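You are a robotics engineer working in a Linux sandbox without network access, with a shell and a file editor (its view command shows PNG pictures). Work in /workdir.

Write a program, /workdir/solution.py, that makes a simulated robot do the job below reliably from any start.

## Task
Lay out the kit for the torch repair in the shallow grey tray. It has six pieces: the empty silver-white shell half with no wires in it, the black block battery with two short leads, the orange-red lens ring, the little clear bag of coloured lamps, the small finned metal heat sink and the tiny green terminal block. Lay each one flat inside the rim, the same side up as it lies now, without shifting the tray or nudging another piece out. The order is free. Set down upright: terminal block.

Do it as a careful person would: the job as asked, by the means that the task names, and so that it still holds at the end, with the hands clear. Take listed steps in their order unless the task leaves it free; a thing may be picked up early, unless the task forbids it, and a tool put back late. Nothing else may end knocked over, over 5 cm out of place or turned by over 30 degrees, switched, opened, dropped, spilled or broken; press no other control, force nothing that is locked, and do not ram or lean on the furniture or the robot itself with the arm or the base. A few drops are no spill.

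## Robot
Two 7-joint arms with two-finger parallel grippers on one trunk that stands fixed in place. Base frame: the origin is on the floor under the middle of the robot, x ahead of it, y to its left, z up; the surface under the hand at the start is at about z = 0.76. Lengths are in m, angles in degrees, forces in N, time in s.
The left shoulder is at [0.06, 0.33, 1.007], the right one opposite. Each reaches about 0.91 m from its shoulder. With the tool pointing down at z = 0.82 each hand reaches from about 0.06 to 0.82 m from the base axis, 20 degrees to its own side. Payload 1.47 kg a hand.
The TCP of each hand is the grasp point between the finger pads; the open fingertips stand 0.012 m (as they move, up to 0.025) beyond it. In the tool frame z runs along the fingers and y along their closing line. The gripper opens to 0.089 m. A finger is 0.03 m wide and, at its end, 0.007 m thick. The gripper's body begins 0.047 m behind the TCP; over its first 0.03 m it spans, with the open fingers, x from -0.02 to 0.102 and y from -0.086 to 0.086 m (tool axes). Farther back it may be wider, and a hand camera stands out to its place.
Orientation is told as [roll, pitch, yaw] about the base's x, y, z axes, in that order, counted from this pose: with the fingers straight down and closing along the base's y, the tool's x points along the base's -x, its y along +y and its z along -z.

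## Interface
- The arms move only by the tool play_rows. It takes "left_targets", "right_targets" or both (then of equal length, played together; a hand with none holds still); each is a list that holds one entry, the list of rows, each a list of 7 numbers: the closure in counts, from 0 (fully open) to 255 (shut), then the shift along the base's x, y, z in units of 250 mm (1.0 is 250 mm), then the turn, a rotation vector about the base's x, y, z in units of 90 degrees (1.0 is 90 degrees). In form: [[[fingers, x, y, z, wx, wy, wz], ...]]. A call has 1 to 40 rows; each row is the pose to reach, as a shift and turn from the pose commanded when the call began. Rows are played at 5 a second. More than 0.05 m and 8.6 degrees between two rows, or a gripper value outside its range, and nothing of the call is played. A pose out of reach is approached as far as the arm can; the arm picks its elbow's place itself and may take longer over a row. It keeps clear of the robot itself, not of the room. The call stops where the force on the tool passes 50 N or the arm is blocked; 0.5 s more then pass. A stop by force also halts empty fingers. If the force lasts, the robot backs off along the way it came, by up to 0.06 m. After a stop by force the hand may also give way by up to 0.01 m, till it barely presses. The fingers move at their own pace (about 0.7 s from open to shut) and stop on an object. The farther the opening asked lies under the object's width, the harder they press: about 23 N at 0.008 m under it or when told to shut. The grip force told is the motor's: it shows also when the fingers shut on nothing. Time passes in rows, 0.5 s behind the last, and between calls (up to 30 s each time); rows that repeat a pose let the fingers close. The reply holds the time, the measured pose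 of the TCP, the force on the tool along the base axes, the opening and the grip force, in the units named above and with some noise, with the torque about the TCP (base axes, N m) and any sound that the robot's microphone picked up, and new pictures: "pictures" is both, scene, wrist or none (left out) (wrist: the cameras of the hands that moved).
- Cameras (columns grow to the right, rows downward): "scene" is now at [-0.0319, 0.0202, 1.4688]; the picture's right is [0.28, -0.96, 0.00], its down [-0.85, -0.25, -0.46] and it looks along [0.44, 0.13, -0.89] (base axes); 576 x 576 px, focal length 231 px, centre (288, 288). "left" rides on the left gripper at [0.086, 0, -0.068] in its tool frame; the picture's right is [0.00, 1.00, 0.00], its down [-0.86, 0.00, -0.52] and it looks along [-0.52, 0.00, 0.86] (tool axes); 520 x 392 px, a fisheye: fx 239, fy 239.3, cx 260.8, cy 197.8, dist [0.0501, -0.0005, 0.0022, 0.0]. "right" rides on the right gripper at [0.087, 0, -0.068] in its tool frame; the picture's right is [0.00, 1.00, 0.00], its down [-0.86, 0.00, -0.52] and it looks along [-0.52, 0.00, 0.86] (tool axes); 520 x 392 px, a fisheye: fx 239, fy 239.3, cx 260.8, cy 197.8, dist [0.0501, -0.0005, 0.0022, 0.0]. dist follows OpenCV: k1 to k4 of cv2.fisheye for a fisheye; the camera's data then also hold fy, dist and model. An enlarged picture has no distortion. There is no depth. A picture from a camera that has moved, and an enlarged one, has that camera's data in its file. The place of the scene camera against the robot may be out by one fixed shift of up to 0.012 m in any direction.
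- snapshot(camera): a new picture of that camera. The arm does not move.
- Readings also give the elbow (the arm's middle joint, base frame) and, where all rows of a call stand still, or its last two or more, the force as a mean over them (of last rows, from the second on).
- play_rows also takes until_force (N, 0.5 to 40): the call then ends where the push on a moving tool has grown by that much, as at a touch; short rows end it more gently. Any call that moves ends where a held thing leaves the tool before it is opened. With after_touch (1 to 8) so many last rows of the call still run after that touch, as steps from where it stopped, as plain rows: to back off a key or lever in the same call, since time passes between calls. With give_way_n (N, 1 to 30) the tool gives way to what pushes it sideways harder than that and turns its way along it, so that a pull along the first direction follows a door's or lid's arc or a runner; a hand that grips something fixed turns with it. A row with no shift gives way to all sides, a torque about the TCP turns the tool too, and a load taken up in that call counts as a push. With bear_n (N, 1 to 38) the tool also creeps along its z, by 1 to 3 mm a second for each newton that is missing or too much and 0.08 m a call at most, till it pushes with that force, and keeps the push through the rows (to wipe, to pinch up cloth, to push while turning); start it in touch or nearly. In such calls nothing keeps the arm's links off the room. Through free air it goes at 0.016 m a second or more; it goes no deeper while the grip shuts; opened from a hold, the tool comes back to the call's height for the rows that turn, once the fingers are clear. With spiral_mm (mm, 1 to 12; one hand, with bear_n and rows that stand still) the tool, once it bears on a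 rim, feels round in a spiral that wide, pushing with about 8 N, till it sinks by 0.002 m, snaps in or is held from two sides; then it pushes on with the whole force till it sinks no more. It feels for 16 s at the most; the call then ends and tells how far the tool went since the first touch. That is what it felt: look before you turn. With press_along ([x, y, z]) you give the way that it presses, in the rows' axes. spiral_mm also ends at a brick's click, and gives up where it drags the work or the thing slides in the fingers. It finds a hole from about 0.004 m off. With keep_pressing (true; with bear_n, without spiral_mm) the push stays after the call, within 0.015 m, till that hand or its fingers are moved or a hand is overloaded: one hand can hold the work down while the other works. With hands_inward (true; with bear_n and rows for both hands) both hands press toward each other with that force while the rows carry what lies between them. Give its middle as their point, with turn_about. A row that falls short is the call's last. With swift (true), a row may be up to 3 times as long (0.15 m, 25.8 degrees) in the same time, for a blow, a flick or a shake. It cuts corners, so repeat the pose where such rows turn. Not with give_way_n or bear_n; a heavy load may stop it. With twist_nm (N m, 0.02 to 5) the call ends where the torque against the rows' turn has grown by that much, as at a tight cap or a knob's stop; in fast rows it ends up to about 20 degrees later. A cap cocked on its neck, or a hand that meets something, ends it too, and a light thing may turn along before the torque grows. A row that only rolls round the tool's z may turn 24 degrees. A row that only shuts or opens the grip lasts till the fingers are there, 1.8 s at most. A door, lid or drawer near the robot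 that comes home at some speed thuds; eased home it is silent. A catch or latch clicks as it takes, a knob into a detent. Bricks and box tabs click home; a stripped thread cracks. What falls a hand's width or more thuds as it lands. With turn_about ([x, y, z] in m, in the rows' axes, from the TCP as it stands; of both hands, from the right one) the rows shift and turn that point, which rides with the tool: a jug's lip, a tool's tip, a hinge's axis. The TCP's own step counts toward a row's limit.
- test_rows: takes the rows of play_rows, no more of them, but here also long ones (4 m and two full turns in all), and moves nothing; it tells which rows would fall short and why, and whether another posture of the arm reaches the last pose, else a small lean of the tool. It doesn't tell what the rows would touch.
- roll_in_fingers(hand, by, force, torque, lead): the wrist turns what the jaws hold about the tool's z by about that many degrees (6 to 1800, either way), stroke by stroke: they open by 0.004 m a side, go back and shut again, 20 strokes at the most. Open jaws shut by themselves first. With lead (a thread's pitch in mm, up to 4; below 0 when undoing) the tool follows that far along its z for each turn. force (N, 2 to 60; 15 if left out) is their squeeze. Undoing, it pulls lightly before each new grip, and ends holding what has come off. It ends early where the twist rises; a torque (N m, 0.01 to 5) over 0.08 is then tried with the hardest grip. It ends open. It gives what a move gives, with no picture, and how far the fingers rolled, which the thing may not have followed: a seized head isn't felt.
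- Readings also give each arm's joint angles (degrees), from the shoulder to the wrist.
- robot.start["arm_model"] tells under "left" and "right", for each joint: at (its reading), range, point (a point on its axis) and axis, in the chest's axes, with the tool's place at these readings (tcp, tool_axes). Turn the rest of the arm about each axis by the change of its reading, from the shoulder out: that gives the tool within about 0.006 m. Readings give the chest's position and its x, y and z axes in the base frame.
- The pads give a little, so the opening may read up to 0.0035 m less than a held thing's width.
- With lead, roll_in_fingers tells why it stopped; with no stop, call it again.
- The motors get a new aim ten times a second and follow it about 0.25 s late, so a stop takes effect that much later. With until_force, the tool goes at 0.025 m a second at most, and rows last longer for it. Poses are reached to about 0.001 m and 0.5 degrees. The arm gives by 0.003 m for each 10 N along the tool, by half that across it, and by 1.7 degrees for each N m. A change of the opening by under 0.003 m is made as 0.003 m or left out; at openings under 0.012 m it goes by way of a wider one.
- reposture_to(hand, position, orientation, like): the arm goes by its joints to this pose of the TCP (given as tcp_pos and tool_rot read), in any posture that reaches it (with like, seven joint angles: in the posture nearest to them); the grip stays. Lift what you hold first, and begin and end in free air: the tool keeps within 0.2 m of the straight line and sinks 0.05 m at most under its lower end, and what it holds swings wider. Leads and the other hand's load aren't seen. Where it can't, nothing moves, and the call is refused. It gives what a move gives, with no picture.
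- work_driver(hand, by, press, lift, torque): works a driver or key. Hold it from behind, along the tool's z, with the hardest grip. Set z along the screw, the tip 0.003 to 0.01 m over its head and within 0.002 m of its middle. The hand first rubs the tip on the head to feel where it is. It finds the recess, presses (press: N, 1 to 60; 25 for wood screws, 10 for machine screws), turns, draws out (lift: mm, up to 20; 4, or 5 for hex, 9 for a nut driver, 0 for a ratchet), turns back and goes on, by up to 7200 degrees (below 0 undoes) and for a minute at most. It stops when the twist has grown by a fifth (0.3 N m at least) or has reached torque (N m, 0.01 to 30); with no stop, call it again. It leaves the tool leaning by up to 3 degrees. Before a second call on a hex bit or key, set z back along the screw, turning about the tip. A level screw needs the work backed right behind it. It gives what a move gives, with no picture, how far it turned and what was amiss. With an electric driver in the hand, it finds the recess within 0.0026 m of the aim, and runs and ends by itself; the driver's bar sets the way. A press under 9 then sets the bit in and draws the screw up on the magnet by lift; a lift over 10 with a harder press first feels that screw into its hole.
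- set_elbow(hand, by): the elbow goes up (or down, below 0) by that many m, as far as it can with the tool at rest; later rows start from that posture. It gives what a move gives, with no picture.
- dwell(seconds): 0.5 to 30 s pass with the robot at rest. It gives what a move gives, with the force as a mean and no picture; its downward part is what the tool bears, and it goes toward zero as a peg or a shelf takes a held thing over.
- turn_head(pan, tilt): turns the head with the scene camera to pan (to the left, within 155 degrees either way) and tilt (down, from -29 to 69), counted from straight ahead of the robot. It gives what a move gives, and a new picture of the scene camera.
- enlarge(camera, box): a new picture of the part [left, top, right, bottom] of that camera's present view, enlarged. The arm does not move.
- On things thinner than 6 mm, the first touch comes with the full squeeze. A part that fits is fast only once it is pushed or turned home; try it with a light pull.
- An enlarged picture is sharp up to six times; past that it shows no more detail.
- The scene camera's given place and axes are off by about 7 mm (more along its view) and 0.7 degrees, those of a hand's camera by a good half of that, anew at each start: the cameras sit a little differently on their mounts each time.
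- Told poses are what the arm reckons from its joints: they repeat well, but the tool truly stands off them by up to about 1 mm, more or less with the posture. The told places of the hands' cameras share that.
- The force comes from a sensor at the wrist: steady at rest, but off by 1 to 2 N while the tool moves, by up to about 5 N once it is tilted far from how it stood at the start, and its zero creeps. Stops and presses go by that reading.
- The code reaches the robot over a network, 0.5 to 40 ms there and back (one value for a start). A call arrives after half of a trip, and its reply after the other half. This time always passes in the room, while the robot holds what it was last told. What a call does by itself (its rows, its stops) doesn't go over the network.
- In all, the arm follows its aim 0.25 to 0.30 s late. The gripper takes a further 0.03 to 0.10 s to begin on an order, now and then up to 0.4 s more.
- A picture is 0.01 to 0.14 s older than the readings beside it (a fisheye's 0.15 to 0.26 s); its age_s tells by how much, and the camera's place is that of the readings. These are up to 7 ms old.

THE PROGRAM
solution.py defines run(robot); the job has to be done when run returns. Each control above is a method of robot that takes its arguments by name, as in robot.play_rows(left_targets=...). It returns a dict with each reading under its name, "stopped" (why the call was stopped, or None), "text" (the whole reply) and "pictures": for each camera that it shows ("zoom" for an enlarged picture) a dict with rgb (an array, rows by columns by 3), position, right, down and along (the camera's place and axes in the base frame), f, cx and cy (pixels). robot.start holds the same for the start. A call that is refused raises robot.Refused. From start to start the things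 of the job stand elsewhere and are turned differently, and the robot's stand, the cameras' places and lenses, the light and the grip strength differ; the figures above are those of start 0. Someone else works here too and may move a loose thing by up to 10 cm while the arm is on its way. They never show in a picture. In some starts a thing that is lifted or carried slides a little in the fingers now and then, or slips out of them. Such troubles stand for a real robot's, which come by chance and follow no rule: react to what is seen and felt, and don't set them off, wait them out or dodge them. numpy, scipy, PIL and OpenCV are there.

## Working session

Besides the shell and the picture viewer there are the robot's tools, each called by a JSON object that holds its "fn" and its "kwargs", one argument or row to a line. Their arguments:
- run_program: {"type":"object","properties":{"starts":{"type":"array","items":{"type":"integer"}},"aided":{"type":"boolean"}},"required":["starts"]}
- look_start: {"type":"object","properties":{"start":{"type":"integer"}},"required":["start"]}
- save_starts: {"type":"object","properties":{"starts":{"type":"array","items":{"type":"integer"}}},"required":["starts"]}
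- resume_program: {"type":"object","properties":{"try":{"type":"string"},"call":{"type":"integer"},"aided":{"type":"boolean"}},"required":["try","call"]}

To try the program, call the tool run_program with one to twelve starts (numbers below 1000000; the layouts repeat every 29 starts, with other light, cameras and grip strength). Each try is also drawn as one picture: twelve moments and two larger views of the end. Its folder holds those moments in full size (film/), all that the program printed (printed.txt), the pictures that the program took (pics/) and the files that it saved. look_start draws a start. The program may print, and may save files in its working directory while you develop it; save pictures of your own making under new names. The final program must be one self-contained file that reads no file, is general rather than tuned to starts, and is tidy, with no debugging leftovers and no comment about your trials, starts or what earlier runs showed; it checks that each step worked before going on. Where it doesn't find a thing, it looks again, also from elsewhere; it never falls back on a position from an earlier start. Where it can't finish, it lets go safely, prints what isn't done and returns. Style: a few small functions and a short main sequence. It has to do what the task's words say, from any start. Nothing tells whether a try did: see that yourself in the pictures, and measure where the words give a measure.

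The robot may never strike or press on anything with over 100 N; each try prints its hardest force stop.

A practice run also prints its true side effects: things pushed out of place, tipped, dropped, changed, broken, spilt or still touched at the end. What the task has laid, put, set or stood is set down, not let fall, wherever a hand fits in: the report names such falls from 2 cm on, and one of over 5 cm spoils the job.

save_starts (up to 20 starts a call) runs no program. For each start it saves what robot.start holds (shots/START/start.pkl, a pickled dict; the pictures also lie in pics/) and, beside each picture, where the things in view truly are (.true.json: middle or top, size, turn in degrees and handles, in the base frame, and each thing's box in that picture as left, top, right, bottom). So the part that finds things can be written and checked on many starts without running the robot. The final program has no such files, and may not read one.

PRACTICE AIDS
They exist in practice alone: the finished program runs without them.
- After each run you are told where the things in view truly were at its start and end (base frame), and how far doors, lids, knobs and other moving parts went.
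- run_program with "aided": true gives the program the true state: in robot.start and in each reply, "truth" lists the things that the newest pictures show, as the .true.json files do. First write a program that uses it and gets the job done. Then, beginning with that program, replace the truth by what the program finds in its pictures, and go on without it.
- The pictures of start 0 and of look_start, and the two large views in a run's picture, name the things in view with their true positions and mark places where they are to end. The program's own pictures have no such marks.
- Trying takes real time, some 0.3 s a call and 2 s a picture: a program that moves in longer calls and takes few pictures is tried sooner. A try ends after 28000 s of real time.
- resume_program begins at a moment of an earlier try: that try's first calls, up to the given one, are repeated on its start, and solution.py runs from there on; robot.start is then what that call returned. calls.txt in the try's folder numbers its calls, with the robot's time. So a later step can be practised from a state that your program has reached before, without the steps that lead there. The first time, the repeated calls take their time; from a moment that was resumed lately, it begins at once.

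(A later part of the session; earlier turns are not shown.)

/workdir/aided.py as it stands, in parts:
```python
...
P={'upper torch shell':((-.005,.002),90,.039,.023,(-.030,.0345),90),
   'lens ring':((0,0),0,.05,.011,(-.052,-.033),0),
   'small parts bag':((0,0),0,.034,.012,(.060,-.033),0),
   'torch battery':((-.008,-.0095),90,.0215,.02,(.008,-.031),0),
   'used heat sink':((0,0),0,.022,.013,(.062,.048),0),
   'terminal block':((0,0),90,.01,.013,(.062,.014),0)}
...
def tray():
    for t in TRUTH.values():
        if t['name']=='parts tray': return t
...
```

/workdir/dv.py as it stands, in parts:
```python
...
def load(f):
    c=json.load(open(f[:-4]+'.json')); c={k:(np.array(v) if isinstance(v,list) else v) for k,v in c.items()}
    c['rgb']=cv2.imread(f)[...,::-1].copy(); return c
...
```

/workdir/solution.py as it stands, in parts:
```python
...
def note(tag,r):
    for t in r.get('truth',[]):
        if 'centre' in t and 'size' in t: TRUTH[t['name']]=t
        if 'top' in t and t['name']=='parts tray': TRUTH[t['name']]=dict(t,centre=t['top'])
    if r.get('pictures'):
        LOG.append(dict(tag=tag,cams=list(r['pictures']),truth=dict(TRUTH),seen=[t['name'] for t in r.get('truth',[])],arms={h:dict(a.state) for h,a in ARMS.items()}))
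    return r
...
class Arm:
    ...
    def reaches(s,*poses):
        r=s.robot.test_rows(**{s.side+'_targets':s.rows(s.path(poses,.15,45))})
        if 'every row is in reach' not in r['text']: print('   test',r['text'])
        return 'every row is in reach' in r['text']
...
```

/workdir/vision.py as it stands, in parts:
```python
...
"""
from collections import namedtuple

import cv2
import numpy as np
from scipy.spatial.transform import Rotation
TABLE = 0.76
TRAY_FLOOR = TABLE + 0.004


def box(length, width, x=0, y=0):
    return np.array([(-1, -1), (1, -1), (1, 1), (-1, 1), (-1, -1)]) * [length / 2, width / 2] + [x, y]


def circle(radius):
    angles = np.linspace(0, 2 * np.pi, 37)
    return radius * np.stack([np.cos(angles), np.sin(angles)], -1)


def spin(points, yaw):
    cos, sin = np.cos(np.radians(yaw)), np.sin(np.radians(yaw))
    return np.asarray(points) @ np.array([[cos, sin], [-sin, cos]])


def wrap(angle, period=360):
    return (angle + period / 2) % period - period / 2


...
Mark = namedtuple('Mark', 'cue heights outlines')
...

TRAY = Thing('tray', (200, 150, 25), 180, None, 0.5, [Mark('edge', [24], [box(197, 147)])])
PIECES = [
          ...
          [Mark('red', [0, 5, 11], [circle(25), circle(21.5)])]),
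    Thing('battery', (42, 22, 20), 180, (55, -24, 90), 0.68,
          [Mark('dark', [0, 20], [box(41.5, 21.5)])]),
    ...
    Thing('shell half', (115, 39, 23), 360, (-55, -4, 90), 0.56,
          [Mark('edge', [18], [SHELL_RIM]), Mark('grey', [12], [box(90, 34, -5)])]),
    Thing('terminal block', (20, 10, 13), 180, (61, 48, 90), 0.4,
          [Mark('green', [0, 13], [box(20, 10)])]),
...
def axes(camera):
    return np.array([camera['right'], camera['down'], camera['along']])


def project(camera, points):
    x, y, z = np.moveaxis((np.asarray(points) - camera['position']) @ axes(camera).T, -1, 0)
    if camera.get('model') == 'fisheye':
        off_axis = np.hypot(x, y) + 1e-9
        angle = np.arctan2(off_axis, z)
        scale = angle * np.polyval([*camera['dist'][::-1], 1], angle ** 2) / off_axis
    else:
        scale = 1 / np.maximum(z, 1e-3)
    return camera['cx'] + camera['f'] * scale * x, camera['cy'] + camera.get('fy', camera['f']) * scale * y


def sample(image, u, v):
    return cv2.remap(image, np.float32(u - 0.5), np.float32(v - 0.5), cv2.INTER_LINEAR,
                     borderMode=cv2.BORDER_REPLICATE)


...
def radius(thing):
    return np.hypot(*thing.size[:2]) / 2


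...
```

View /workdir/runs/009_start2/film.png

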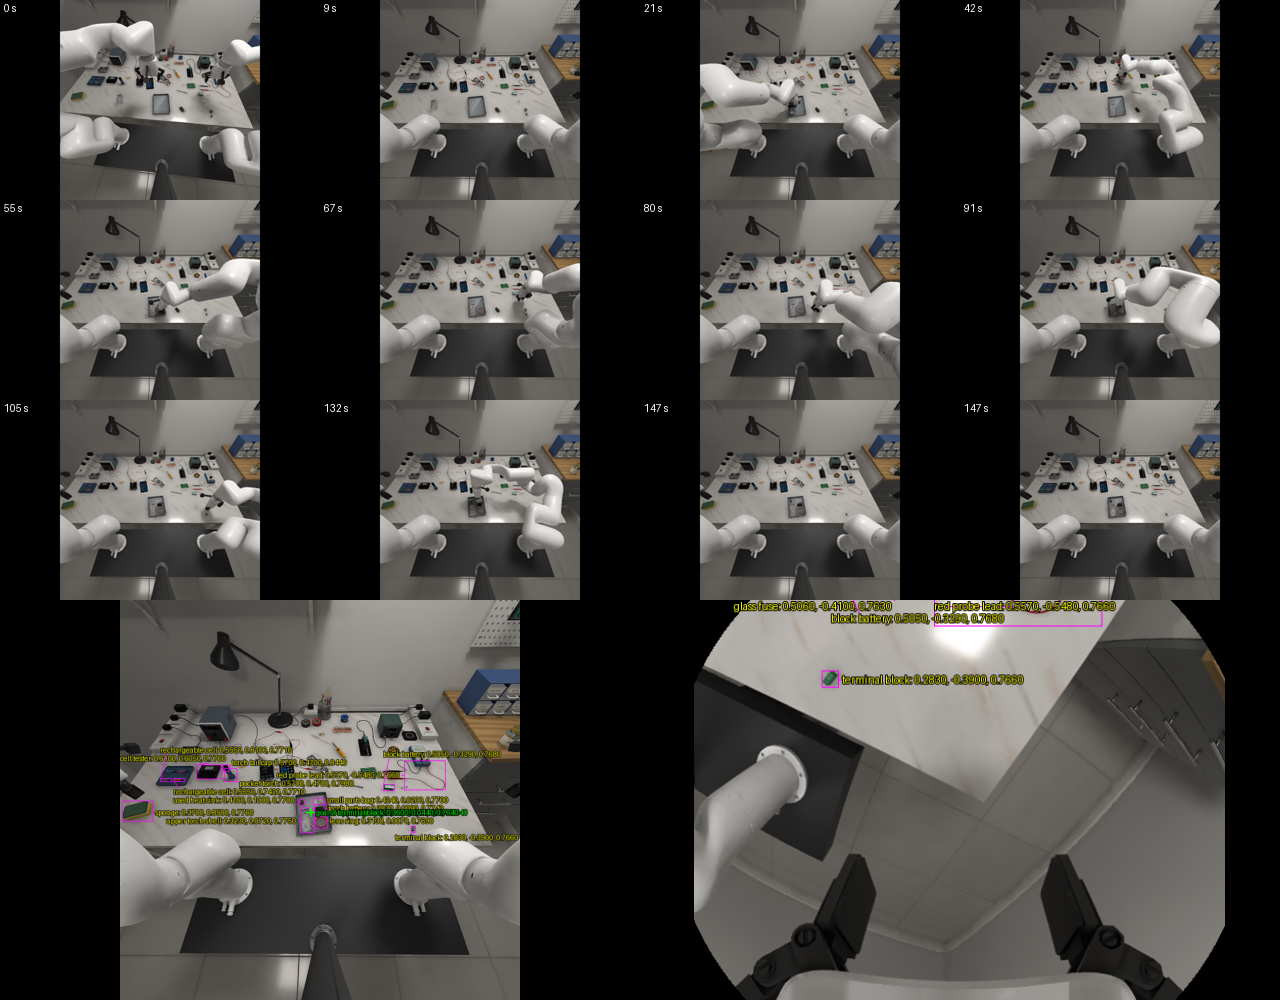

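```bash
cd /workdir && python3 - <<'EOF'
s=open('vision.py').read()
s=s.replace("Mark('grey', [12], [box(90, 34, -5)])","Mark('grey', [18], [box(90, 30, -10)])")
s=s.replace("180, None, 0.5, [","180, None, 0.57, [").replace("(55, -24, 90), 0.68","(55, -24, 90), 0.66").replace("(61, 48, 90), 0.4,","(61, 48, 90), 0.42,")
s=s.replace("from collections import namedtuple\n","from collections import namedtuple\nfrom contextlib import suppress\nfrom itertools import product\n")
s=s.replace("TRAY_FLOOR = TABLE + 0.004\n","""TRAY_FLOOR = TABLE + 0.004
HIGH = 0.95  # the hands travel freely above this height
OPEN = 0.0888
BENCH_MIDDLE, BENCH_REACH = np.array([0.52, 0.05]), np.array([0.32, 0.55])
SEARCH_SPOTS = list(product((0.31, 0.52, 0.73), (0.44, 0.22, 0, -0.22, -0.44)))
TRIES = 5
""")
open('vision.py','w').write(s)
EOF
cat > motion.py <<'EOF'


def bench_picture(robot):
    """The whole bench as the scene camera sees it, pieced together from enlargements."""
    camera = robot.turn_head(pan=0, tilt=58)['pictures']['scene']
    corners = np.array(project(camera, [(*corner, TABLE) for corner in BENCH_MIDDLE + box(*2.1 * BENCH_REACH)]))
    size, tile = len(camera['rgb']), 96
    low, high = np.maximum(corners.min(1), 0), np.minimum(corners.max(1), size)
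    counts = np.ceil((high - low) / tile).astype(int)
    first = np.clip((low + high - counts * tile) / 2, 0, size - counts * tile).astype(int)
    lefts, tops = (range(start, start + count * tile, tile) for start, count in zip(first, counts))
    tiles = [[robot.enlarge(camera='scene', box=[left, top, left + tile, top + tile])['pictures']['zoom']
              for left in lefts] for top in tops]
    return dict(tiles[0][0], rgb=np.vstack([np.hstack([part['rgb'] for part in row]) for row in tiles]))


# ---------------------------------------------------------------- the hand's shape

def tool_rotation(angles):
    return Rotation.from_euler('ZYX', angles, degrees=True) * Rotation.from_rotvec([0, np.pi, 0])


def finger_reach(opening):
    """How far the fingertips stand beyond the TCP."""
    return np.sqrt(0.055 ** 2 - (opening / 2 - 0.0085) ** 2) - 0.0295


def pose_over(place, z, lean, opening, back=0):
    """The pose that has the pads about the place and the lowest fingertip corner at z, drawn back along the tool."""
    turn = tool_rotation([place[2], *lean]).as_matrix()
    pads = turn @ [-0.009 * np.clip(lean[0] / 15, -1, 1), 0, finger_reach(opening)]
    drop = np.abs(turn[2]) @ [0.015, opening / 2 + 0.007, finger_reach(opening)]
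    return np.array([*([*(place[:2] - pads[:2]), z + drop] - back * turn[:, 2]), place[2], *lean])


def camera_error(picture, pose, opening):
    """How far a hand camera sits from its told place, along its own axes, judged by the dark open fingers."""
    inner, end = 500 * opening, 1000 * finger_reach(opening) - 1.5
    sides = [((15, inner + 1.5, end), (15, inner + 5.5, end), (0, 0, 0.7)),
             ((12, inner, end), (-12, inner, end), (0, -0.7, 0)),
             ((-15, inner, end - 4), (-15, inner, end - 25), (0, -0.7, 0)),
             ((15, inner + 7, end - 3), (15, inner + 7, end - 9), (0, 0.7, 0))]
    outside, inside = (pose[:3] + tool_rotation(pose[3:]).apply(np.vstack(
        [(np.linspace(a, b, 8) + way * np.array(normal)) * [1, finger, 1] / 1000
         for a, b, normal in sides for finger in (1, -1)])) for way in (1, -1))
    shade = picture['rgb'].mean(-1, dtype='f4')
    shade = np.minimum(shade, np.float32(np.percentile(shade, 75)))
    error = np.zeros(3)
    for step, count in (0.001, 13), (0.0002, 7):
        errors = error + np.array(list(product(range(-count, count + 1), repeat=3))) * [step, step, 1.5 * step]
        shifts = (errors @ axes(picture))[:, None]
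        light, dark = (sample(shade, *project(picture, points - shifts)) for points in (outside, inside))
        error = errors[(light - dark).mean(1).argmax()]
    return error


# ---------------------------------------------------------------- moving

class Setback(Exception):
    """A step did not work out."""


class Arm:
    def __init__(self, robot, side):
        self.robot, self.side, self.sign = robot, side, 1 if side == 'left' else -1
        self.shoulder = np.array([0.06, 0.33 * self.sign])
        self.opening, self.parked = OPEN, False
        self.read(robot.start)
        self.camera_error = camera_error(robot.start['pictures'][side], self.pose, self.width)

    def read(self, reply):
        self.pose = np.array([*reply[f'{self.side}_tcp_pos'], *reply[f'{self.side}_tool_rot'][::-1]])
        self.width, self.gripping = reply[f'{self.side}_width'], reply[f'{self.side}_grip_force'] > 2

    def polar(self, pose):
        """The pose about the shoulder: distance, bearing, z, twist of the wrist (0 to 360), pitch, roll."""
        x, y = pose[:2] - self.shoulder
        bearing = np.degrees(np.arctan2(y, x))
        return np.array([np.hypot(x, y), bearing, pose[2], self.sign * (pose[3] - bearing) % 360, *pose[4:]])

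    def cartesian(self, distance, bearing, z, twist, pitch, roll):
        return np.array([*(self.shoulder + spin([distance, 0], bearing)), z, bearing + self.sign * twist, pitch, roll])

    def strain(self, pose):
        """How awkward a pose near the table is: the wrist too near or far, or twisted too much."""
        wrist = pose[:3] - tool_rotation(pose[3:]).apply([0, 0, 0.28])
        distance, _, _, twist, _, _ = self.polar(np.array([*wrist, *pose[3:]]))
        return 1000 * max(0.24 - distance, distance - 0.65, 0) + 30 * distance + max(abs(twist - 180) - 110, 0)

    def path(self, poses, step, turn):
        """Poses at most a step and a turn apart that curve round the shoulder."""
        corners, path = [self.polar(pose) for pose in (self.pose, *poses)], []
        for a, b in zip(corners, corners[1:]):
            out, swing, up, twist, pitch, roll = b - a
            length = np.linalg.norm([out, np.radians(swing) * max(a[0], b[0]), up])
            count = int(max(length / step, np.linalg.norm([swing + self.sign * twist, pitch, roll]) / turn)) + 1
            path += [self.cartesian(*polar) for polar in np.linspace(a, b, count + 1)[1:]]
        return path

    def rows(self, path):
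        closure, back = 255 * (1 - self.opening / OPEN), tool_rotation(self.pose[3:]).inv()
        rows = [[closure, *(pose[:3] - self.pose[:3]) / 0.25,
                 *(tool_rotation(pose[3:]) * back).as_rotvec(degrees=True) / 90] for pose in path]
        return {f'{self.side}_targets': [np.array(rows).tolist()]}

    def reaches(self, *poses):
        return 'every row is in reach' in self.robot.test_rows(**self.rows(self.path(poses, 0.15, 45)))['text']

    def play(self, pose, step=0.03, **options):
        """Moves toward the pose and tells why it was stopped, if it was."""
        path = self.path([pose], step, 7.5)
        for first in range(0, len(path), 22):
            reply = self.robot.play_rows(**self.rows(path[first:first + 22]), **options)
            self.read(reply)
            if reply['stopped']:
                return reply['stopped']

    def move(self, pose, step=0.03):
        stopped = self.play(pose, step)
        if stopped or np.linalg.norm(self.pose[:3] - pose[:3]) > 0.005 or abs(wrap(self.pose[3] - pose[3])) > 4:
            raise Setback(stopped or 'the arm fell short')

    def feel_down(self, pose):
        """Lowers the hand until it touches something or is a little below the pose; tells how far above it is."""
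        self.play(raised(pose, -0.004), 0.004, until_force=3)
        return self.pose[2] - pose[2]

    def set_fingers(self, opening):
        self.opening = min(opening, OPEN)
        self.play(self.pose)

    def let_go(self):
        if self.gripping:
            self.set_fingers(self.width + 0.007)
        self.play(raised(self.pose, 0.04), 0.012)

    def swing(self, pose):
        """Rises, opens the hand and goes by the joints to a high pose, ending with the elbow up."""
        if self.pose[2] < HIGH - 0.02:
            self.move(raised(self.pose, HIGH - 0.01 - self.pose[2]))
        if self.opening < OPEN:
            self.set_fingers(OPEN)
        _, bearing, _, twist, pitch, roll = self.polar(pose).tolist()
        try:
            self.read(self.robot.reposture_to(
                hand=self.side, position=pose[:3].tolist(), orientation=[roll, pitch, float(wrap(pose[3]))],
                like=[-self.sign * bearing, -18, 0, 124, 0, 75, twist - 176]))
        except self.robot.Refused as refusal:
            raise Setback(refusal) from None
        self.parked = False

    def park(self):
        if not self.parked:
            self.swing(self.cartesian(0.36, 48 * self.sign, 1.05, 102, 0, 0))
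            self.parked = True

    def view(self, spot, span):
        """An enlarged picture of the table within a span of the spot."""
        self.robot.dwell(seconds=0.5)
        camera = self.robot.snapshot(camera=self.side)['pictures'][self.side]
        rim = np.array(project(camera, [(*point, TABLE + 0.01) for point in spot[:2] + circle(span)]))
        size = np.array(camera['rgb'].shape[1::-1])
        half = int(np.clip(np.ptp(rim, axis=1).max() / 2, 60, size.min() / 2 - 10))
        u, v = np.clip((rim.min(1) + rim.max(1)) / 2, half, size - half).astype(int).tolist()
        picture = self.robot.enlarge(camera=self.side, box=[u - half, v - half, u + half, v + half])['pictures']['zoom']
        return dict(picture, position=picture['position'] + self.camera_error @ axes(picture))

    def look_for(self, thing, spot, reach, ground=TABLE, share=1.0):
        places = locate(self.view(spot, reach + radius(thing) / 1000 + 0.01), thing, spot, reach, ground, share)
        if not places:
            raise Setback(f'the {thing.name} is not where it was expected')
        return places[0]


def raised(pose, height):
    return pose + [0, 0, height, 0, 0, 0]


# ---------------------------------------------------------------- picking and placing

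Plan = namedtuple('Plan', 'cost arm start goal lean')


def offset(place, origin, thing):
    """From the origin to the place, turning no farther than the thing's grasp needs."""
    return np.array([*(place[:2] - origin[:2]), wrap(place[2] - origin[2], min(thing.symmetry, 180))])


def slot(piece, tray):
    return tray + [*spin(piece.slot[:2], tray[2]) / 1000, piece.slot[2]]


def plans(arms, piece, place, goal):
    """Ways to take the piece from its place to the goal, easiest first. The pitch stays all the way."""
    width, found = piece.size[1] / 1000, []
    turns = range(0, 360, 180 if piece.symmetry >= 180 else 15)
    rolls = [roll for roll in (0, -6, 6, -12, 12) if np.radians(abs(roll)) * (width + 0.007) < 0.005]
    for arm, turn, flip, pitch, roll in product(arms, turns, (0, 180), range(-15, 35, 5), rolls):
        start, end = place + [0, 0, turn], goal + [0, 0, flip]
        pick, put = pose_over(start, TABLE, (pitch, roll), width), pose_over(end, TABLE, (pitch, 0), width)
        twist = abs(arm.polar(pick)[3] - arm.polar(put)[3])
        cost = arm.strain(pick) + arm.strain(put) + twist / 20 + abs(pitch) / 2 + 1.5 * abs(roll)
        found.append(Plan(cost, arm, start, end, (pitch, roll)))
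    return sorted(found, key=lambda plan: plan.cost)


def check_grip(arm, piece):
    if not arm.gripping or abs(arm.width - piece.size[1] / 1000) > 0.006:
        raise Setback(f'the {piece.name} is not in the fingers')


def grasp(piece, plan, ground):
    arm, (_, width, height) = plan.arm, np.array(piece.size) / 1000
    arm.set_fingers(width + 0.014)
    arm.feel_down(pose_over(plan.start, ground + height + 0.012, plan.lean, arm.opening))
    arm.look_for(piece, plan.start, 0.008, ground, share=0.7)
    gap = arm.feel_down(pose_over(plan.start, ground, plan.lean, arm.opening))
    if gap > 0.004:
        raise Setback(f'the fingers do not get down beside the {piece.name}')
    arm.move(pose_over(plan.start, ground + gap + 0.001, plan.lean, width))
    arm.set_fingers(width - 0.008)
    check_grip(arm, piece)


def carry(piece, plan, start, goal, ground):
    """Takes the held piece low over the bench and lowers it; tells whether it came down to the ground."""
    arm, width, lean = plan.arm, piece.size[1] / 1000, (plan.lean[0], 0)
    z = TABLE + (0.048 if max(start[0], goal[0]) > 0.5 or piece.size[0] > 100 else 0.04)
    for place, step in (start, 0.012), (goal, 0.025):
        arm.move(pose_over(place, z, lean, width), step)
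        check_grip(arm, piece)
    gap = arm.feel_down(pose_over(goal, ground, lean, width))
    check_grip(arm, piece)
    return gap < 0.011


class Job:
    """Keeps track of the tray, of the pieces laid in it and of where the others were last seen."""

    def __init__(self, robot):
        self.robot, self.arms = robot, [Arm(robot, 'left'), Arm(robot, 'right')]
        self.tray, self.laid, self.hints = None, set(), {}

    def park(self, but=None):
        for arm in self.arms:
            if arm is not but:
                arm.park()

    def scan(self, things):
        self.park()
        picture = bench_picture(self.robot)
        for thing in things:
            self.hints[thing.name] = locate(picture, thing, BENCH_MIDDLE, BENCH_REACH, share=0.9)

    def overlook(self, spot, twist=180):
        """Brings a hand high over the spot, leaning where that is far, and returns its arm."""
        arm = min(self.arms, key=lambda arm: np.linalg.norm(spot[:2] - arm.shoulder) + 0.2 * arm.parked)
        distance, bearing, *_ = arm.polar(np.array([*spot[:2], 0, 0]))
        lean = spin([-np.clip(150 * (distance - 0.55), 0, 35), 0], -arm.sign * twist) * [1, -1]
        self.park(but=arm)
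        arm.swing(pose_over([*spot[:2], bearing + arm.sign * twist], TABLE, lean, OPEN, back=0.18))
        return arm

    def spots(self, thing):
        yield from self.hints[thing.name]
        self.scan([thing])
        yield from self.hints[thing.name]
        yield from np.array(SEARCH_SPOTS)

    def find(self, thing):
        for spot in self.spots(thing):
            with suppress(Setback):
                place = self.overlook(spot).look_for(thing, spot, 0.115)
                self.hints[thing.name] = [place]
                return place
        raise Setback(f'the {thing.name} is nowhere to be seen')

    def measure_tray(self):
        """Sights the tray from two opposite sides, so that the camera's errors cancel."""
        rough = self.find(TRAY)
        rough = rough if self.tray is None else self.tray + offset(rough, self.tray, TRAY)
        sights = [self.overlook(rough, twist).look_for(TRAY, rough, 0.02) for twist in (90, 270)]
        self.tray = rough + np.mean([offset(sight, rough, TRAY) for sight in sights], 0)

    def choose_layout(self):
        """Of the two ways to turn the layout in the tray, takes the one that suits the arms."""
        def cost(tray):
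            return sum(plans(self.arms, piece, place, slot(piece, tray))[0].cost
                       for piece in PIECES for place in self.hints[piece.name][:1])
        self.tray = min(self.tray, self.tray + [0, 0, 180], key=cost)

    def ground(self, place):
        return TRAY_FLOOR if all(np.abs(spin(place[:2] - self.tray[:2], -self.tray[2])) < [0.1, 0.075]) else TABLE

    def get_ready(self, piece, place):
        """Brings a hand high over the piece, on the easiest plan that the arm can follow to its end."""
        width = piece.size[1] / 1000
        for plan in plans(self.arms, piece, place, slot(piece, self.tray))[:12]:
            level = plan.lean[0], 0
            self.park(but=plan.arm)
            with suppress(Setback):
                plan.arm.swing(pose_over(plan.start, TABLE, plan.lean, OPEN, back=0.18))
                if plan.arm.reaches(pose_over(plan.start, TABLE, plan.lean, width),
                                    pose_over(plan.start, TABLE + 0.045, level, width),
                                    pose_over(plan.goal, TABLE + 0.045, level, width),
                                    pose_over(plan.goal, TABLE, level, width)):
                    return plan
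        raise Setback(f'the {piece.name} is out of reach')

    def close_in(self, piece):
        """Hovers over the piece until it shows right under the hand, and returns the plan for it."""
        place = self.find(piece)
        for _ in range(3):
            plan = self.get_ready(piece, place)
            plan.arm.move(pose_over(plan.start, TABLE + 0.048, plan.lean, OPEN))
            place = plan.arm.look_for(piece, place, 0.02, self.ground(place), share=0.9)
            error = offset(place, plan.start, piece)
            if all(np.abs(error) < [0.012, 0.012, 15]):
                return plan._replace(start=plan.start + error)
        raise Setback(f'the {piece.name} shows somewhere else at each look')

    def fetch(self, piece):
        plan = self.close_in(piece)
        ground = self.ground(plan.start)
        grasp(piece, plan, ground)
        try:
            if carry(piece, plan, plan.start, plan.goal, TRAY_FLOOR):
                self.laid.add(piece.name)
            else:
                print(f'Something is in the way of the {piece.name} in the tray; putting it back.')
                carry(piece, plan, plan.goal, plan.start, ground)
        finally:
            self.hints[piece.name].insert(0, plan.arm.pose[:2])
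        plan.arm.let_go()

    def inspect(self):
        """Checks from above that the tray is where it was and that each laid piece is at its slot."""
        picture = self.overlook(self.tray).view(self.tray, 0.15)
        if not any(np.linalg.norm((place - self.tray)[:2]) < 0.01 for place in locate(picture, TRAY, self.tray, 0.02)):
            self.measure_tray()
            picture = self.overlook(self.tray).view(self.tray, 0.15)
        for piece in PIECES:
            if piece.name in self.laid and not locate(picture, piece, slot(piece, self.tray), 0.01, TRAY_FLOOR, 0.7):
                print(f'The {piece.name} is not at its place in the tray.')
                self.laid.remove(piece.name)

    def recover(self):
        """Sets down whatever is still held and draws the hands off."""
        for arm in self.arms:
            if arm.gripping:
                arm.feel_down(raised(arm.pose, TABLE - arm.pose[2]))
            if arm.pose[2] < HIGH - 0.05:
                arm.let_go()

    def lay_out(self):
        tries = {piece.name: 0 for piece in PIECES}
        while wanted := [piece for piece in PIECES if piece.name not in self.laid and tries[piece.name] < TRIES]:
            tries[wanted[0].name] += 1
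            try:
                self.fetch(wanted[0])
                self.inspect()
            except Setback as setback:
                print(f'Setback with the {wanted[0].name}: {setback}')
                self.recover()


def run(robot):
    job = Job(robot)
    try:
        job.scan([TRAY, *PIECES])
        job.measure_tray()
        job.choose_layout()
        job.lay_out()
    except (Setback, robot.Refused) as trouble:
        print(f'Stopped: {trouble}')
        job.recover()
    with suppress(Setback):
        job.park()
    missing = [piece.name for piece in PIECES if piece.name not in job.laid]
    print(f'Not laid in the tray: {", ".join(missing)}.' if missing else 'All six pieces lie in the tray.')
EOF
cat > harness.py <<'EOF'


# ================= dev harness
import pickle, time, traceback
_TN = {'parts tray': 'tray', 'upper torch shell': 'shell half', 'lens ring': 'lens ring', 'small parts bag': 'bag of lamps', 'torch battery': 'battery', 'used heat sink': 'heat sink', 'terminal block': 'terminal block'}
_T, _L, _REC, _N = {}, [], [], [0, 0]
def _log(*a):
    _L.append(' '.join(map(str, a)))
def _true(name):
    t = _T.get(name)
    if t is None: return None
    o = {'battery': (-.008, -.0095), 'shell half': (0, -.00195)}.get(name, (0, 0))
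    return np.array([*(np.array(t['centre'][:2]) + spin(o, t['yaw'])), t['yaw'] + (90 if name in ('bag of lamps', 'heat sink') else 0)])
class _Proxy:
    def __init__(s, r): s.r = r; s.start = r.start; s.Refused = r.Refused; s.note(r.start)
    def note(s, r):
        if r.get('pictures'): _N[1] += 1
        for t in r.get('truth', []):
            if t['name'] in _TN and 'centre' in t and 'size' in t: _T[_TN[t['name']]] = t
    def __getattr__(s, n):
        def f(**k):
            _N[0] += 1
            try: r = getattr(s.r, n)(**k)
            except s.r.Refused as e: _log(_N[0], n, 'REFUSED', e, k if n != 'play_rows' else ''); raise
            s.note(r)
            h = k.get('hand') or ('left' if 'left_targets' in k else 'right')
            if n in ('play_rows', 'reposture_to'):
                _log(_N[0], n[:4], h[0], len(k.get(h + '_targets', [[]])[0]), 'F' if 'until_force' in k else '', r[h + '_tcp_pos'], r[h + '_tool_rot'], r[h + '_width'], r[h + '_grip_force'], r[h + '_contact_force'], np.round(r[h + '_joint angles']).astype(int).tolist(), r['time_s'], (r['stopped'] or '')[:90], *[l for l in r['text'].split('\n') if 'sound' in l or 'heard' in l])
            if n == 'test_rows' and 'every row is in reach' not in r['text']: _log(_N[0], 'TEST', r['text'][:300])
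            return r
        return f
_locate, _matches, _ready, _fetch = locate, matches, Job.get_ready, Job.fetch
_S = []
def matches(*a):
    m = _matches(*a)
    if a[-1] == 1: _S.extend(m)
    return m
def locate(picture, thing, centre, reach, ground=TABLE, share=1.0):
    _S.clear(); t0 = time.process_time()
    out = _locate(picture, thing, centre, reach, ground, share)
    t = _true(thing.name); S = sorted(_S, key=lambda m: -m[0])
    def err(p):
        if t is None: return np.round(p, 3).tolist()
        d = offset(p, t, thing); return np.round([*spin(d[:2], -t[2]) * 1000, d[2]], 1).tolist()
    _log('   LOC', f'pic{_N[1] - 1}', thing.name, reach, 'need %.2f' % (share * thing.least_score), [('%.2f' % s, err(p)) for s, p in S], '%.1fs' % (time.process_time() - t0))
    _REC.append(dict(pic=_N[1] - 1, cam={k: v for k, v in picture.items() if k != 'rgb'}, name=thing.name, centre=centre, reach=reach, ground=ground, share=share, found=S, true=t, truth=dict(_T)))
    return out
def _r(self, piece, place):
    p = _ready(self, piece, place); _log('   PLAN', piece.name, '%.0f' % p.cost, p.arm.side, p.start.round(3), p.goal.round(3), p.lean); return p
def _f(self, piece):
    t = _true('tray')
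    _log('== FETCH', piece.name, 'tray', self.tray.round(4), 'err', None if t is None else (offset(self.tray, t, TRAY) * [1000, 1000, 1]).round(1))
    _JOB[:] = [self]
    _fetch(self, piece)
_JOB = []
Job.get_ready, Job.fetch = _r, _f
_run, _print = run, print
def print(*a):
    _log('PRINT', *a); _print(*[str(x)[:140] for x in a])
def run(robot):
    np.set_printoptions(suppress=True)
    try: _run(_Proxy(robot))
    except Exception: _log(traceback.format_exc()); raise
    finally:
        t = _true('tray')
        if _JOB and t is not None:
            t = _JOB[0].tray + offset(t, _JOB[0].tray, TRAY)
            for p in PIECES:
                q = _true(p.name)
                if q is not None:
                    d = offset(q, slot(p, t), p); _log('END', p.name, np.round([*spin(d[:2], -t[2]) * 1000, d[2]], 1), 'tilt', _T[p.name]['tilt'], _T[p.name]['foot_top_z'])
        open('log.txt', 'w').write('\n'.join(_L) + '\n'); pickle.dump(_REC, open('rec.pkl', 'wb'))
EOF
cat > mk.sh <<'EOF'
#!/bin/sh
cd /workdir; cat vision.py motion.py > clean.py
if [ "$1" = clean ]; then cp clean.py solution.py; else cat clean.py harness.py $1 > solution.py; fi
python3 -m pyflakes clean.py 2>/dev/null; python3 -c "import solution"; wc -l clean.py
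EOF
chmod +x mk.sh; ./mk.sh
python3 - <<'EOF'
import sys,pickle,time; sys.path.insert(0,'/workdir')
import clean as C, numpy as np
S=pickle.load(open('shifts.pkl','rb'))
class R: pass
for st in (1,2,5,8):
    r=R(); r.start=pickle.load(open(f'shots/{st}/start.pkl','rb'))
    t=time.time(); arms=[C.Arm(r,s) for s in('left','right')]
    print([ (a.camera_error*1000).round(1) for a in arms],[(S[f'runs/009_start{st}'][s][0]*1000).round(1) for s in('left','right')],time.time()-t)
for p,pl in ((C.PIECES[1],[.78,.087,0]),(C.PIECES[5],[.23,-.33,90]),(C.PIECES[5],[.23,-.33,0]),(C.PIECES[4],[.3,.4,20])):
    t=time.time(); P=C.plans(arms,p,np.array(pl),np.array([.35,.1,30.]))
    print(p.name,time.time()-t); [print('  ',round(x.cost,1),x.arm.side,x.start,x.goal,x.lean) for x in P[:4]]
EOF
```

```text
557 clean.py
[array([-0.4,  2.6, -7.8]), array([-1.4,  3. , -1.5])] [array([-0.4,  2.6, -7.8]), array([-1.4,  3. , -1.8])] 0.39092111587524414
[array([ 1.8,  2.4, -0.3]), array([ 1.6, -4.6, -3. ])] [array([ 1.8,  2.6, -0.6]), array([ 1.8, -4.4, -2.7])] 0.2982308864593506
[array([ 4.4, -2.8, 11.4]), array([-3.6, -2. ,  1.8])] [array([ 4.4, -2.8, 11.4]), array([-3.6, -2.2,  1.8])] 0.2786998748779297
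[array([-2.4, -3.4, -9. ]), array([-0.6,  1.6, -3.9])] [array([-2.4, -3.4, -9.6]), array([-0.6,  2. , -4.5])] 0.2966773509979248
lens ring 0.11907601356506348
   44.8 left [7.8e-01 8.7e-02 1.8e+02] [3.5e-01 1.0e-01 2.1e+02] (25, 0)
   45.3 left [7.80e-01 8.70e-02 1.65e+02] [3.5e-01 1.0e-01 2.1e+02] (25, 0)
   46.1 left [7.8e-01 8.7e-02 1.5e+02] [3.5e-01 1.0e-01 2.1e+02] (25, 0)
   46.4 left [7.80e-01 8.70e-02 1.95e+02] [3.5e-01 1.0e-01 2.1e+02] (30, 0)
terminal block 0.05004477500915527
   38.9 left [ 0.23 -0.33 90.  ] [3.5e-01 1.0e-01 2.1e+02] (10, 0)
   40.5 left [ 0.23 -0.33 90.  ] [3.5e-01 1.0e-01 2.1e+02] (15, 0)
   42.2 left [ 0.23 -0.33 90.  ] [3.5e-01 1.0e-01 2.1e+02] (20, 0)
   44.0 left [ 0.23 -0.33 90.  ] [3.5e-01 1.0e-01 2.1e+02] (25, 0)
terminal block 0.049683570861816406
   33.5 right [  0.23  -0.33 180.  ] [3.5e-01 1.0e-01 2.1e+02] (-15, 0)
   40.7 left [  0.23  -0.33 180.  ] [3.5e-01 1.0e-01 2.1e+02] (0, 6)
   42.1 left [ 0.23 -0.33  0.  ] [ 0.35  0.1  30.  ] (-5, -6)
   42.1 left [  0.23  -0.33 180.  ] [3.5e-01 1.0e-01 2.1e+02] (5, 6)
shell half 0.02963995933532715
   21.8 left [  0.3   0.4 200. ] [3.5e-01 1.0e-01 2.1e+02] (0, 0)
   25.3 left [  0.3   0.4 200. ] [3.5e-01 1.0e-01 2.1e+02] (-5, 0)
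   26.0 left [  0.3   0.4 200. ] [ 0.35  0.1  30.  ] (0, 0)
   27.3 left [  0.3   0.4 200. ] [ 0.35  0.1  30.  ] (-5, 0)
```

{"fn": "run_program", "kwargs": {
  "starts": [0,2],
  "aided": true
}}

```text
start 0: the program ran to its end; ended at 254 s after 213 calls; force stops 0; side effects: none; picture: runs/011_start0/film.png
truly, at the start (base frame, m): lens ring middle [0.73, 0.087, 0.765], turned -90.0 degrees; parts tray top [0.313, 0.11, 0.764], turned 149.0 degrees; upper torch shell middle [0.342, 0.412, 0.771], turned 29.0 degrees; torch battery middle [0.376, -0.217, 0.77], turned 51.0 degrees; small parts bag middle [0.246, -0.231, 0.766], turned -59.0 degrees; used heat sink middle [0.304, -0.044, 0.766], turned 59.0 degrees; terminal block middle [0.376, -0.05, 0.766], turned -5.0 degrees; parts tray middle [0.313, 0.11, 0.772], turned 149.0 degrees; block battery middle [0.505, -0.229, 0.768], turned 82.0 degrees; torch reflector middle [0.611, 0.093, 0.777], turned -58.0 degrees; red clip jaw middle [0.63, 0.171, 0.767], turned to -0.0 degrees (shut 0.0, open 14.0); stylus middle [0.52, -0.051, 0.764], turned 75.0 degrees; phone middle [0.601, 0.286, 0.764], turned -78.0 degrees; volume knob middle [0.558, 0.364, 0.771], turned to 70.0 degrees (shut 0.0, open 270.0); circuit board middle [0.605, -0.145, 0.767], turned -84.0 degrees; bass knob middle [0.554, 0.383, 0.771], turned to -0.0 degrees (shut -135.0, open 135.0)
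truly, at the end (base frame, m): lens ring middle [0.292, 0.084, 0.769], turned -178.0 degrees; parts tray top [0.314, 0.109, 0.764], turned 149.0 degrees; upper torch shell middle [0.361, 0.087, 0.775], turned 59.0 degrees; torch battery middle [0.276, 0.172, 0.774], turned 59.0 degrees; small parts bag middle [0.331, 0.144, 0.77], turned -31.0 degrees; used heat sink middle [0.245, 0.134, 0.77], turned 59.0 degrees; terminal block middle [0.237, 0.101, 0.77], turned 60.0 degrees; torch tail cap middle [0.57, 0.57, 0.844], turned -90.0 degrees; pocket torch switch middle [0.555, 0.57, 0.802], slid to -0.0 (shut 0.0, open 0.006); pocket torch middle [0.57, 0.57, 0.798], turned -90.0 degrees; screw jar lid middle [0.66, -0.77, 0.979], turned -90.0 degrees; red probe lead middle [0.557, -0.448, 0.766]; screw jar middle [0.66, -0.77, 0.939], turned -90.0 degrees; cell tester sliding contact middle [0.59, 0.745, 0.79], slid to 0.0 (shut 0.0, open 0.012); treble knob middle [0.549, 0.402, 0.771], turned to 50.0 degrees (shut -135.0, open 135.0); cell tester middle [0.61, 0.705, 0.776], turned -90.0 degrees
truly, parts that move: red clip jaw turns from 0 (shut) to 14 (open) degrees: -0 at the start, -0 to -0 on the way, -0 at the end; volume knob turns from 0 (shut) to 270 (open) degrees: 70 at the start, 70 to 70 on the way, 70 at the end; bass knob turns from -135 (shut) to 135 (open) degrees: -0 at the start, -0 to -0 on the way, -0 at the end; pocket torch switch slides from 0 (shut) to 6 (open) mm: -0 at the start, -0 to -0 on the way, -0 at the end; cell tester sliding contact slides from 0 (shut) to 12 (open) mm: 0 at the start, 0 to 0 on the way, 0 at the end; treble knob turns from -135 (shut) to 135 (open) degrees: 50 at the start, 50 to 50 on the way, 50 at the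 end; phone power button slides from 0 (shut) to 0 (open) mm: -0 at the start, -0 to -0 on the way, -0 at the end; small black clip jaw turns from 0 (shut) to 14 (open) degrees: -0 at the start, -0 to -0 on the way, -0 at the end
Setback with the heat sink: the heat sink is not where it was expected
All six pieces lie in the tray.

start 2: the program ran to its end; ended at 279 s after 234 calls; force stops 0; side effects: none; picture: runs/011_start2/film.png
truly, at the start (base frame, m): lens ring middle [0.73, -0.013, 0.765], turned -90.0 degrees; parts tray top [0.363, 0.044, 0.764], turned 7.0 degrees; upper torch shell middle [0.374, 0.442, 0.771], turned -165.0 degrees; torch battery middle [0.322, -0.154, 0.77], turned -146.0 degrees; small parts bag middle [0.413, -0.353, 0.766], turned 105.0 degrees; used heat sink middle [0.326, -0.394, 0.766], turned -42.0 degrees; terminal block middle [0.283, -0.39, 0.766], turned 159.0 degrees; block battery middle [0.505, -0.329, 0.768], turned 82.0 degrees; glass fuse middle [0.506, -0.41, 0.763], turned -75.0 degrees; red probe middle [0.562, -0.366, 0.765], turned 90.0 degrees; black probe middle [0.612, -0.366, 0.766], turned 90.0 degrees; circuit board middle [0.605, -0.245, 0.767], turned -84.0 degrees; black probe lead middle [0.643, -0.466, 0.766]; stylus middle [0.52, -0.151, 0.764], turned 75.0 degrees; red probe lead middle [0.557, -0.548, 0.766]; black probe plug middle [0.661, -0.525, 0.797], turned -90.0 degrees
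truly, at the end (base frame, m): lens ring middle [0.361, 0.009, 0.769], turned -125.0 degrees; parts tray top [0.363, 0.043, 0.764], turned 7.0 degrees; upper torch shell middle [0.415, 0.054, 0.775], turned 96.0 degrees; torch battery middle [0.316, 0.052, 0.774], turned -83.0 degrees; small parts bag middle [0.355, 0.076, 0.77], turned -172.0 degrees; used heat sink middle [0.29, 0.017, 0.77], turned -81.0 degrees; terminal block middle [0.308, -0.013, 0.77], turned -82.0 degrees; torch tail cap middle [0.57, 0.47, 0.844], turned -90.0 degrees; pocket torch switch middle [0.555, 0.47, 0.802], slid to -0.0 (shut 0.0, open 0.006); sponge middle [0.37, 0.85, 0.776]; red probe lead middle [0.557, -0.548, 0.766]; cell tester sliding contact middle [0.59, 0.645, 0.79], slid to 0.0 (shut 0.0, open 0.012); glass fuse middle [0.506, -0.41, 0.763], turned -75.0 degrees; pocket torch middle [0.57, 0.47, 0.798], turned -90.0 degrees; rechargeable cell middle [0.555, 0.742, 0.771], turned -91.0 degrees; cell tester middle [0.61, 0.605, 0.776], turned -90.0 degrees
truly, parts that move: cell tester sliding contact slides from 0 (shut) to 12 (open) mm: 0 at the start, 0 to 0 on the way, 0 at the end; pocket torch switch slides from 0 (shut) to 6 (open) mm: -0 at the start, -0 to -0 on the way, -0 at the end; red clip jaw turns from 0 (shut) to 14 (open) degrees: -0 at the start, -0 to -0 on the way, -0 at the end; volume knob turns from 0 (shut) to 270 (open) degrees: 70 at the start, 70 to 70 on the way, 70 at the end; phone power button slides from 0 (shut) to 0 (open) mm: -0 at the start, -0 to -0 on the way, -0 at the end; torch slide switch slides from 0 (shut) to 4 (open) mm: 0 at the start, 0 to 0 on the way, 0 at the end; small black clip jaw turns from 0 (shut) to 14 (open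) degrees: -0 at the start, -0 to -0 on the way, -0 at the end; bass knob turns from -135 (shut) to 135 (open) degrees: -0 at the start, -0 to -0 on the way, -0 at the end
The battery is not at its place in the tray.
All six pieces lie in the tray.
```

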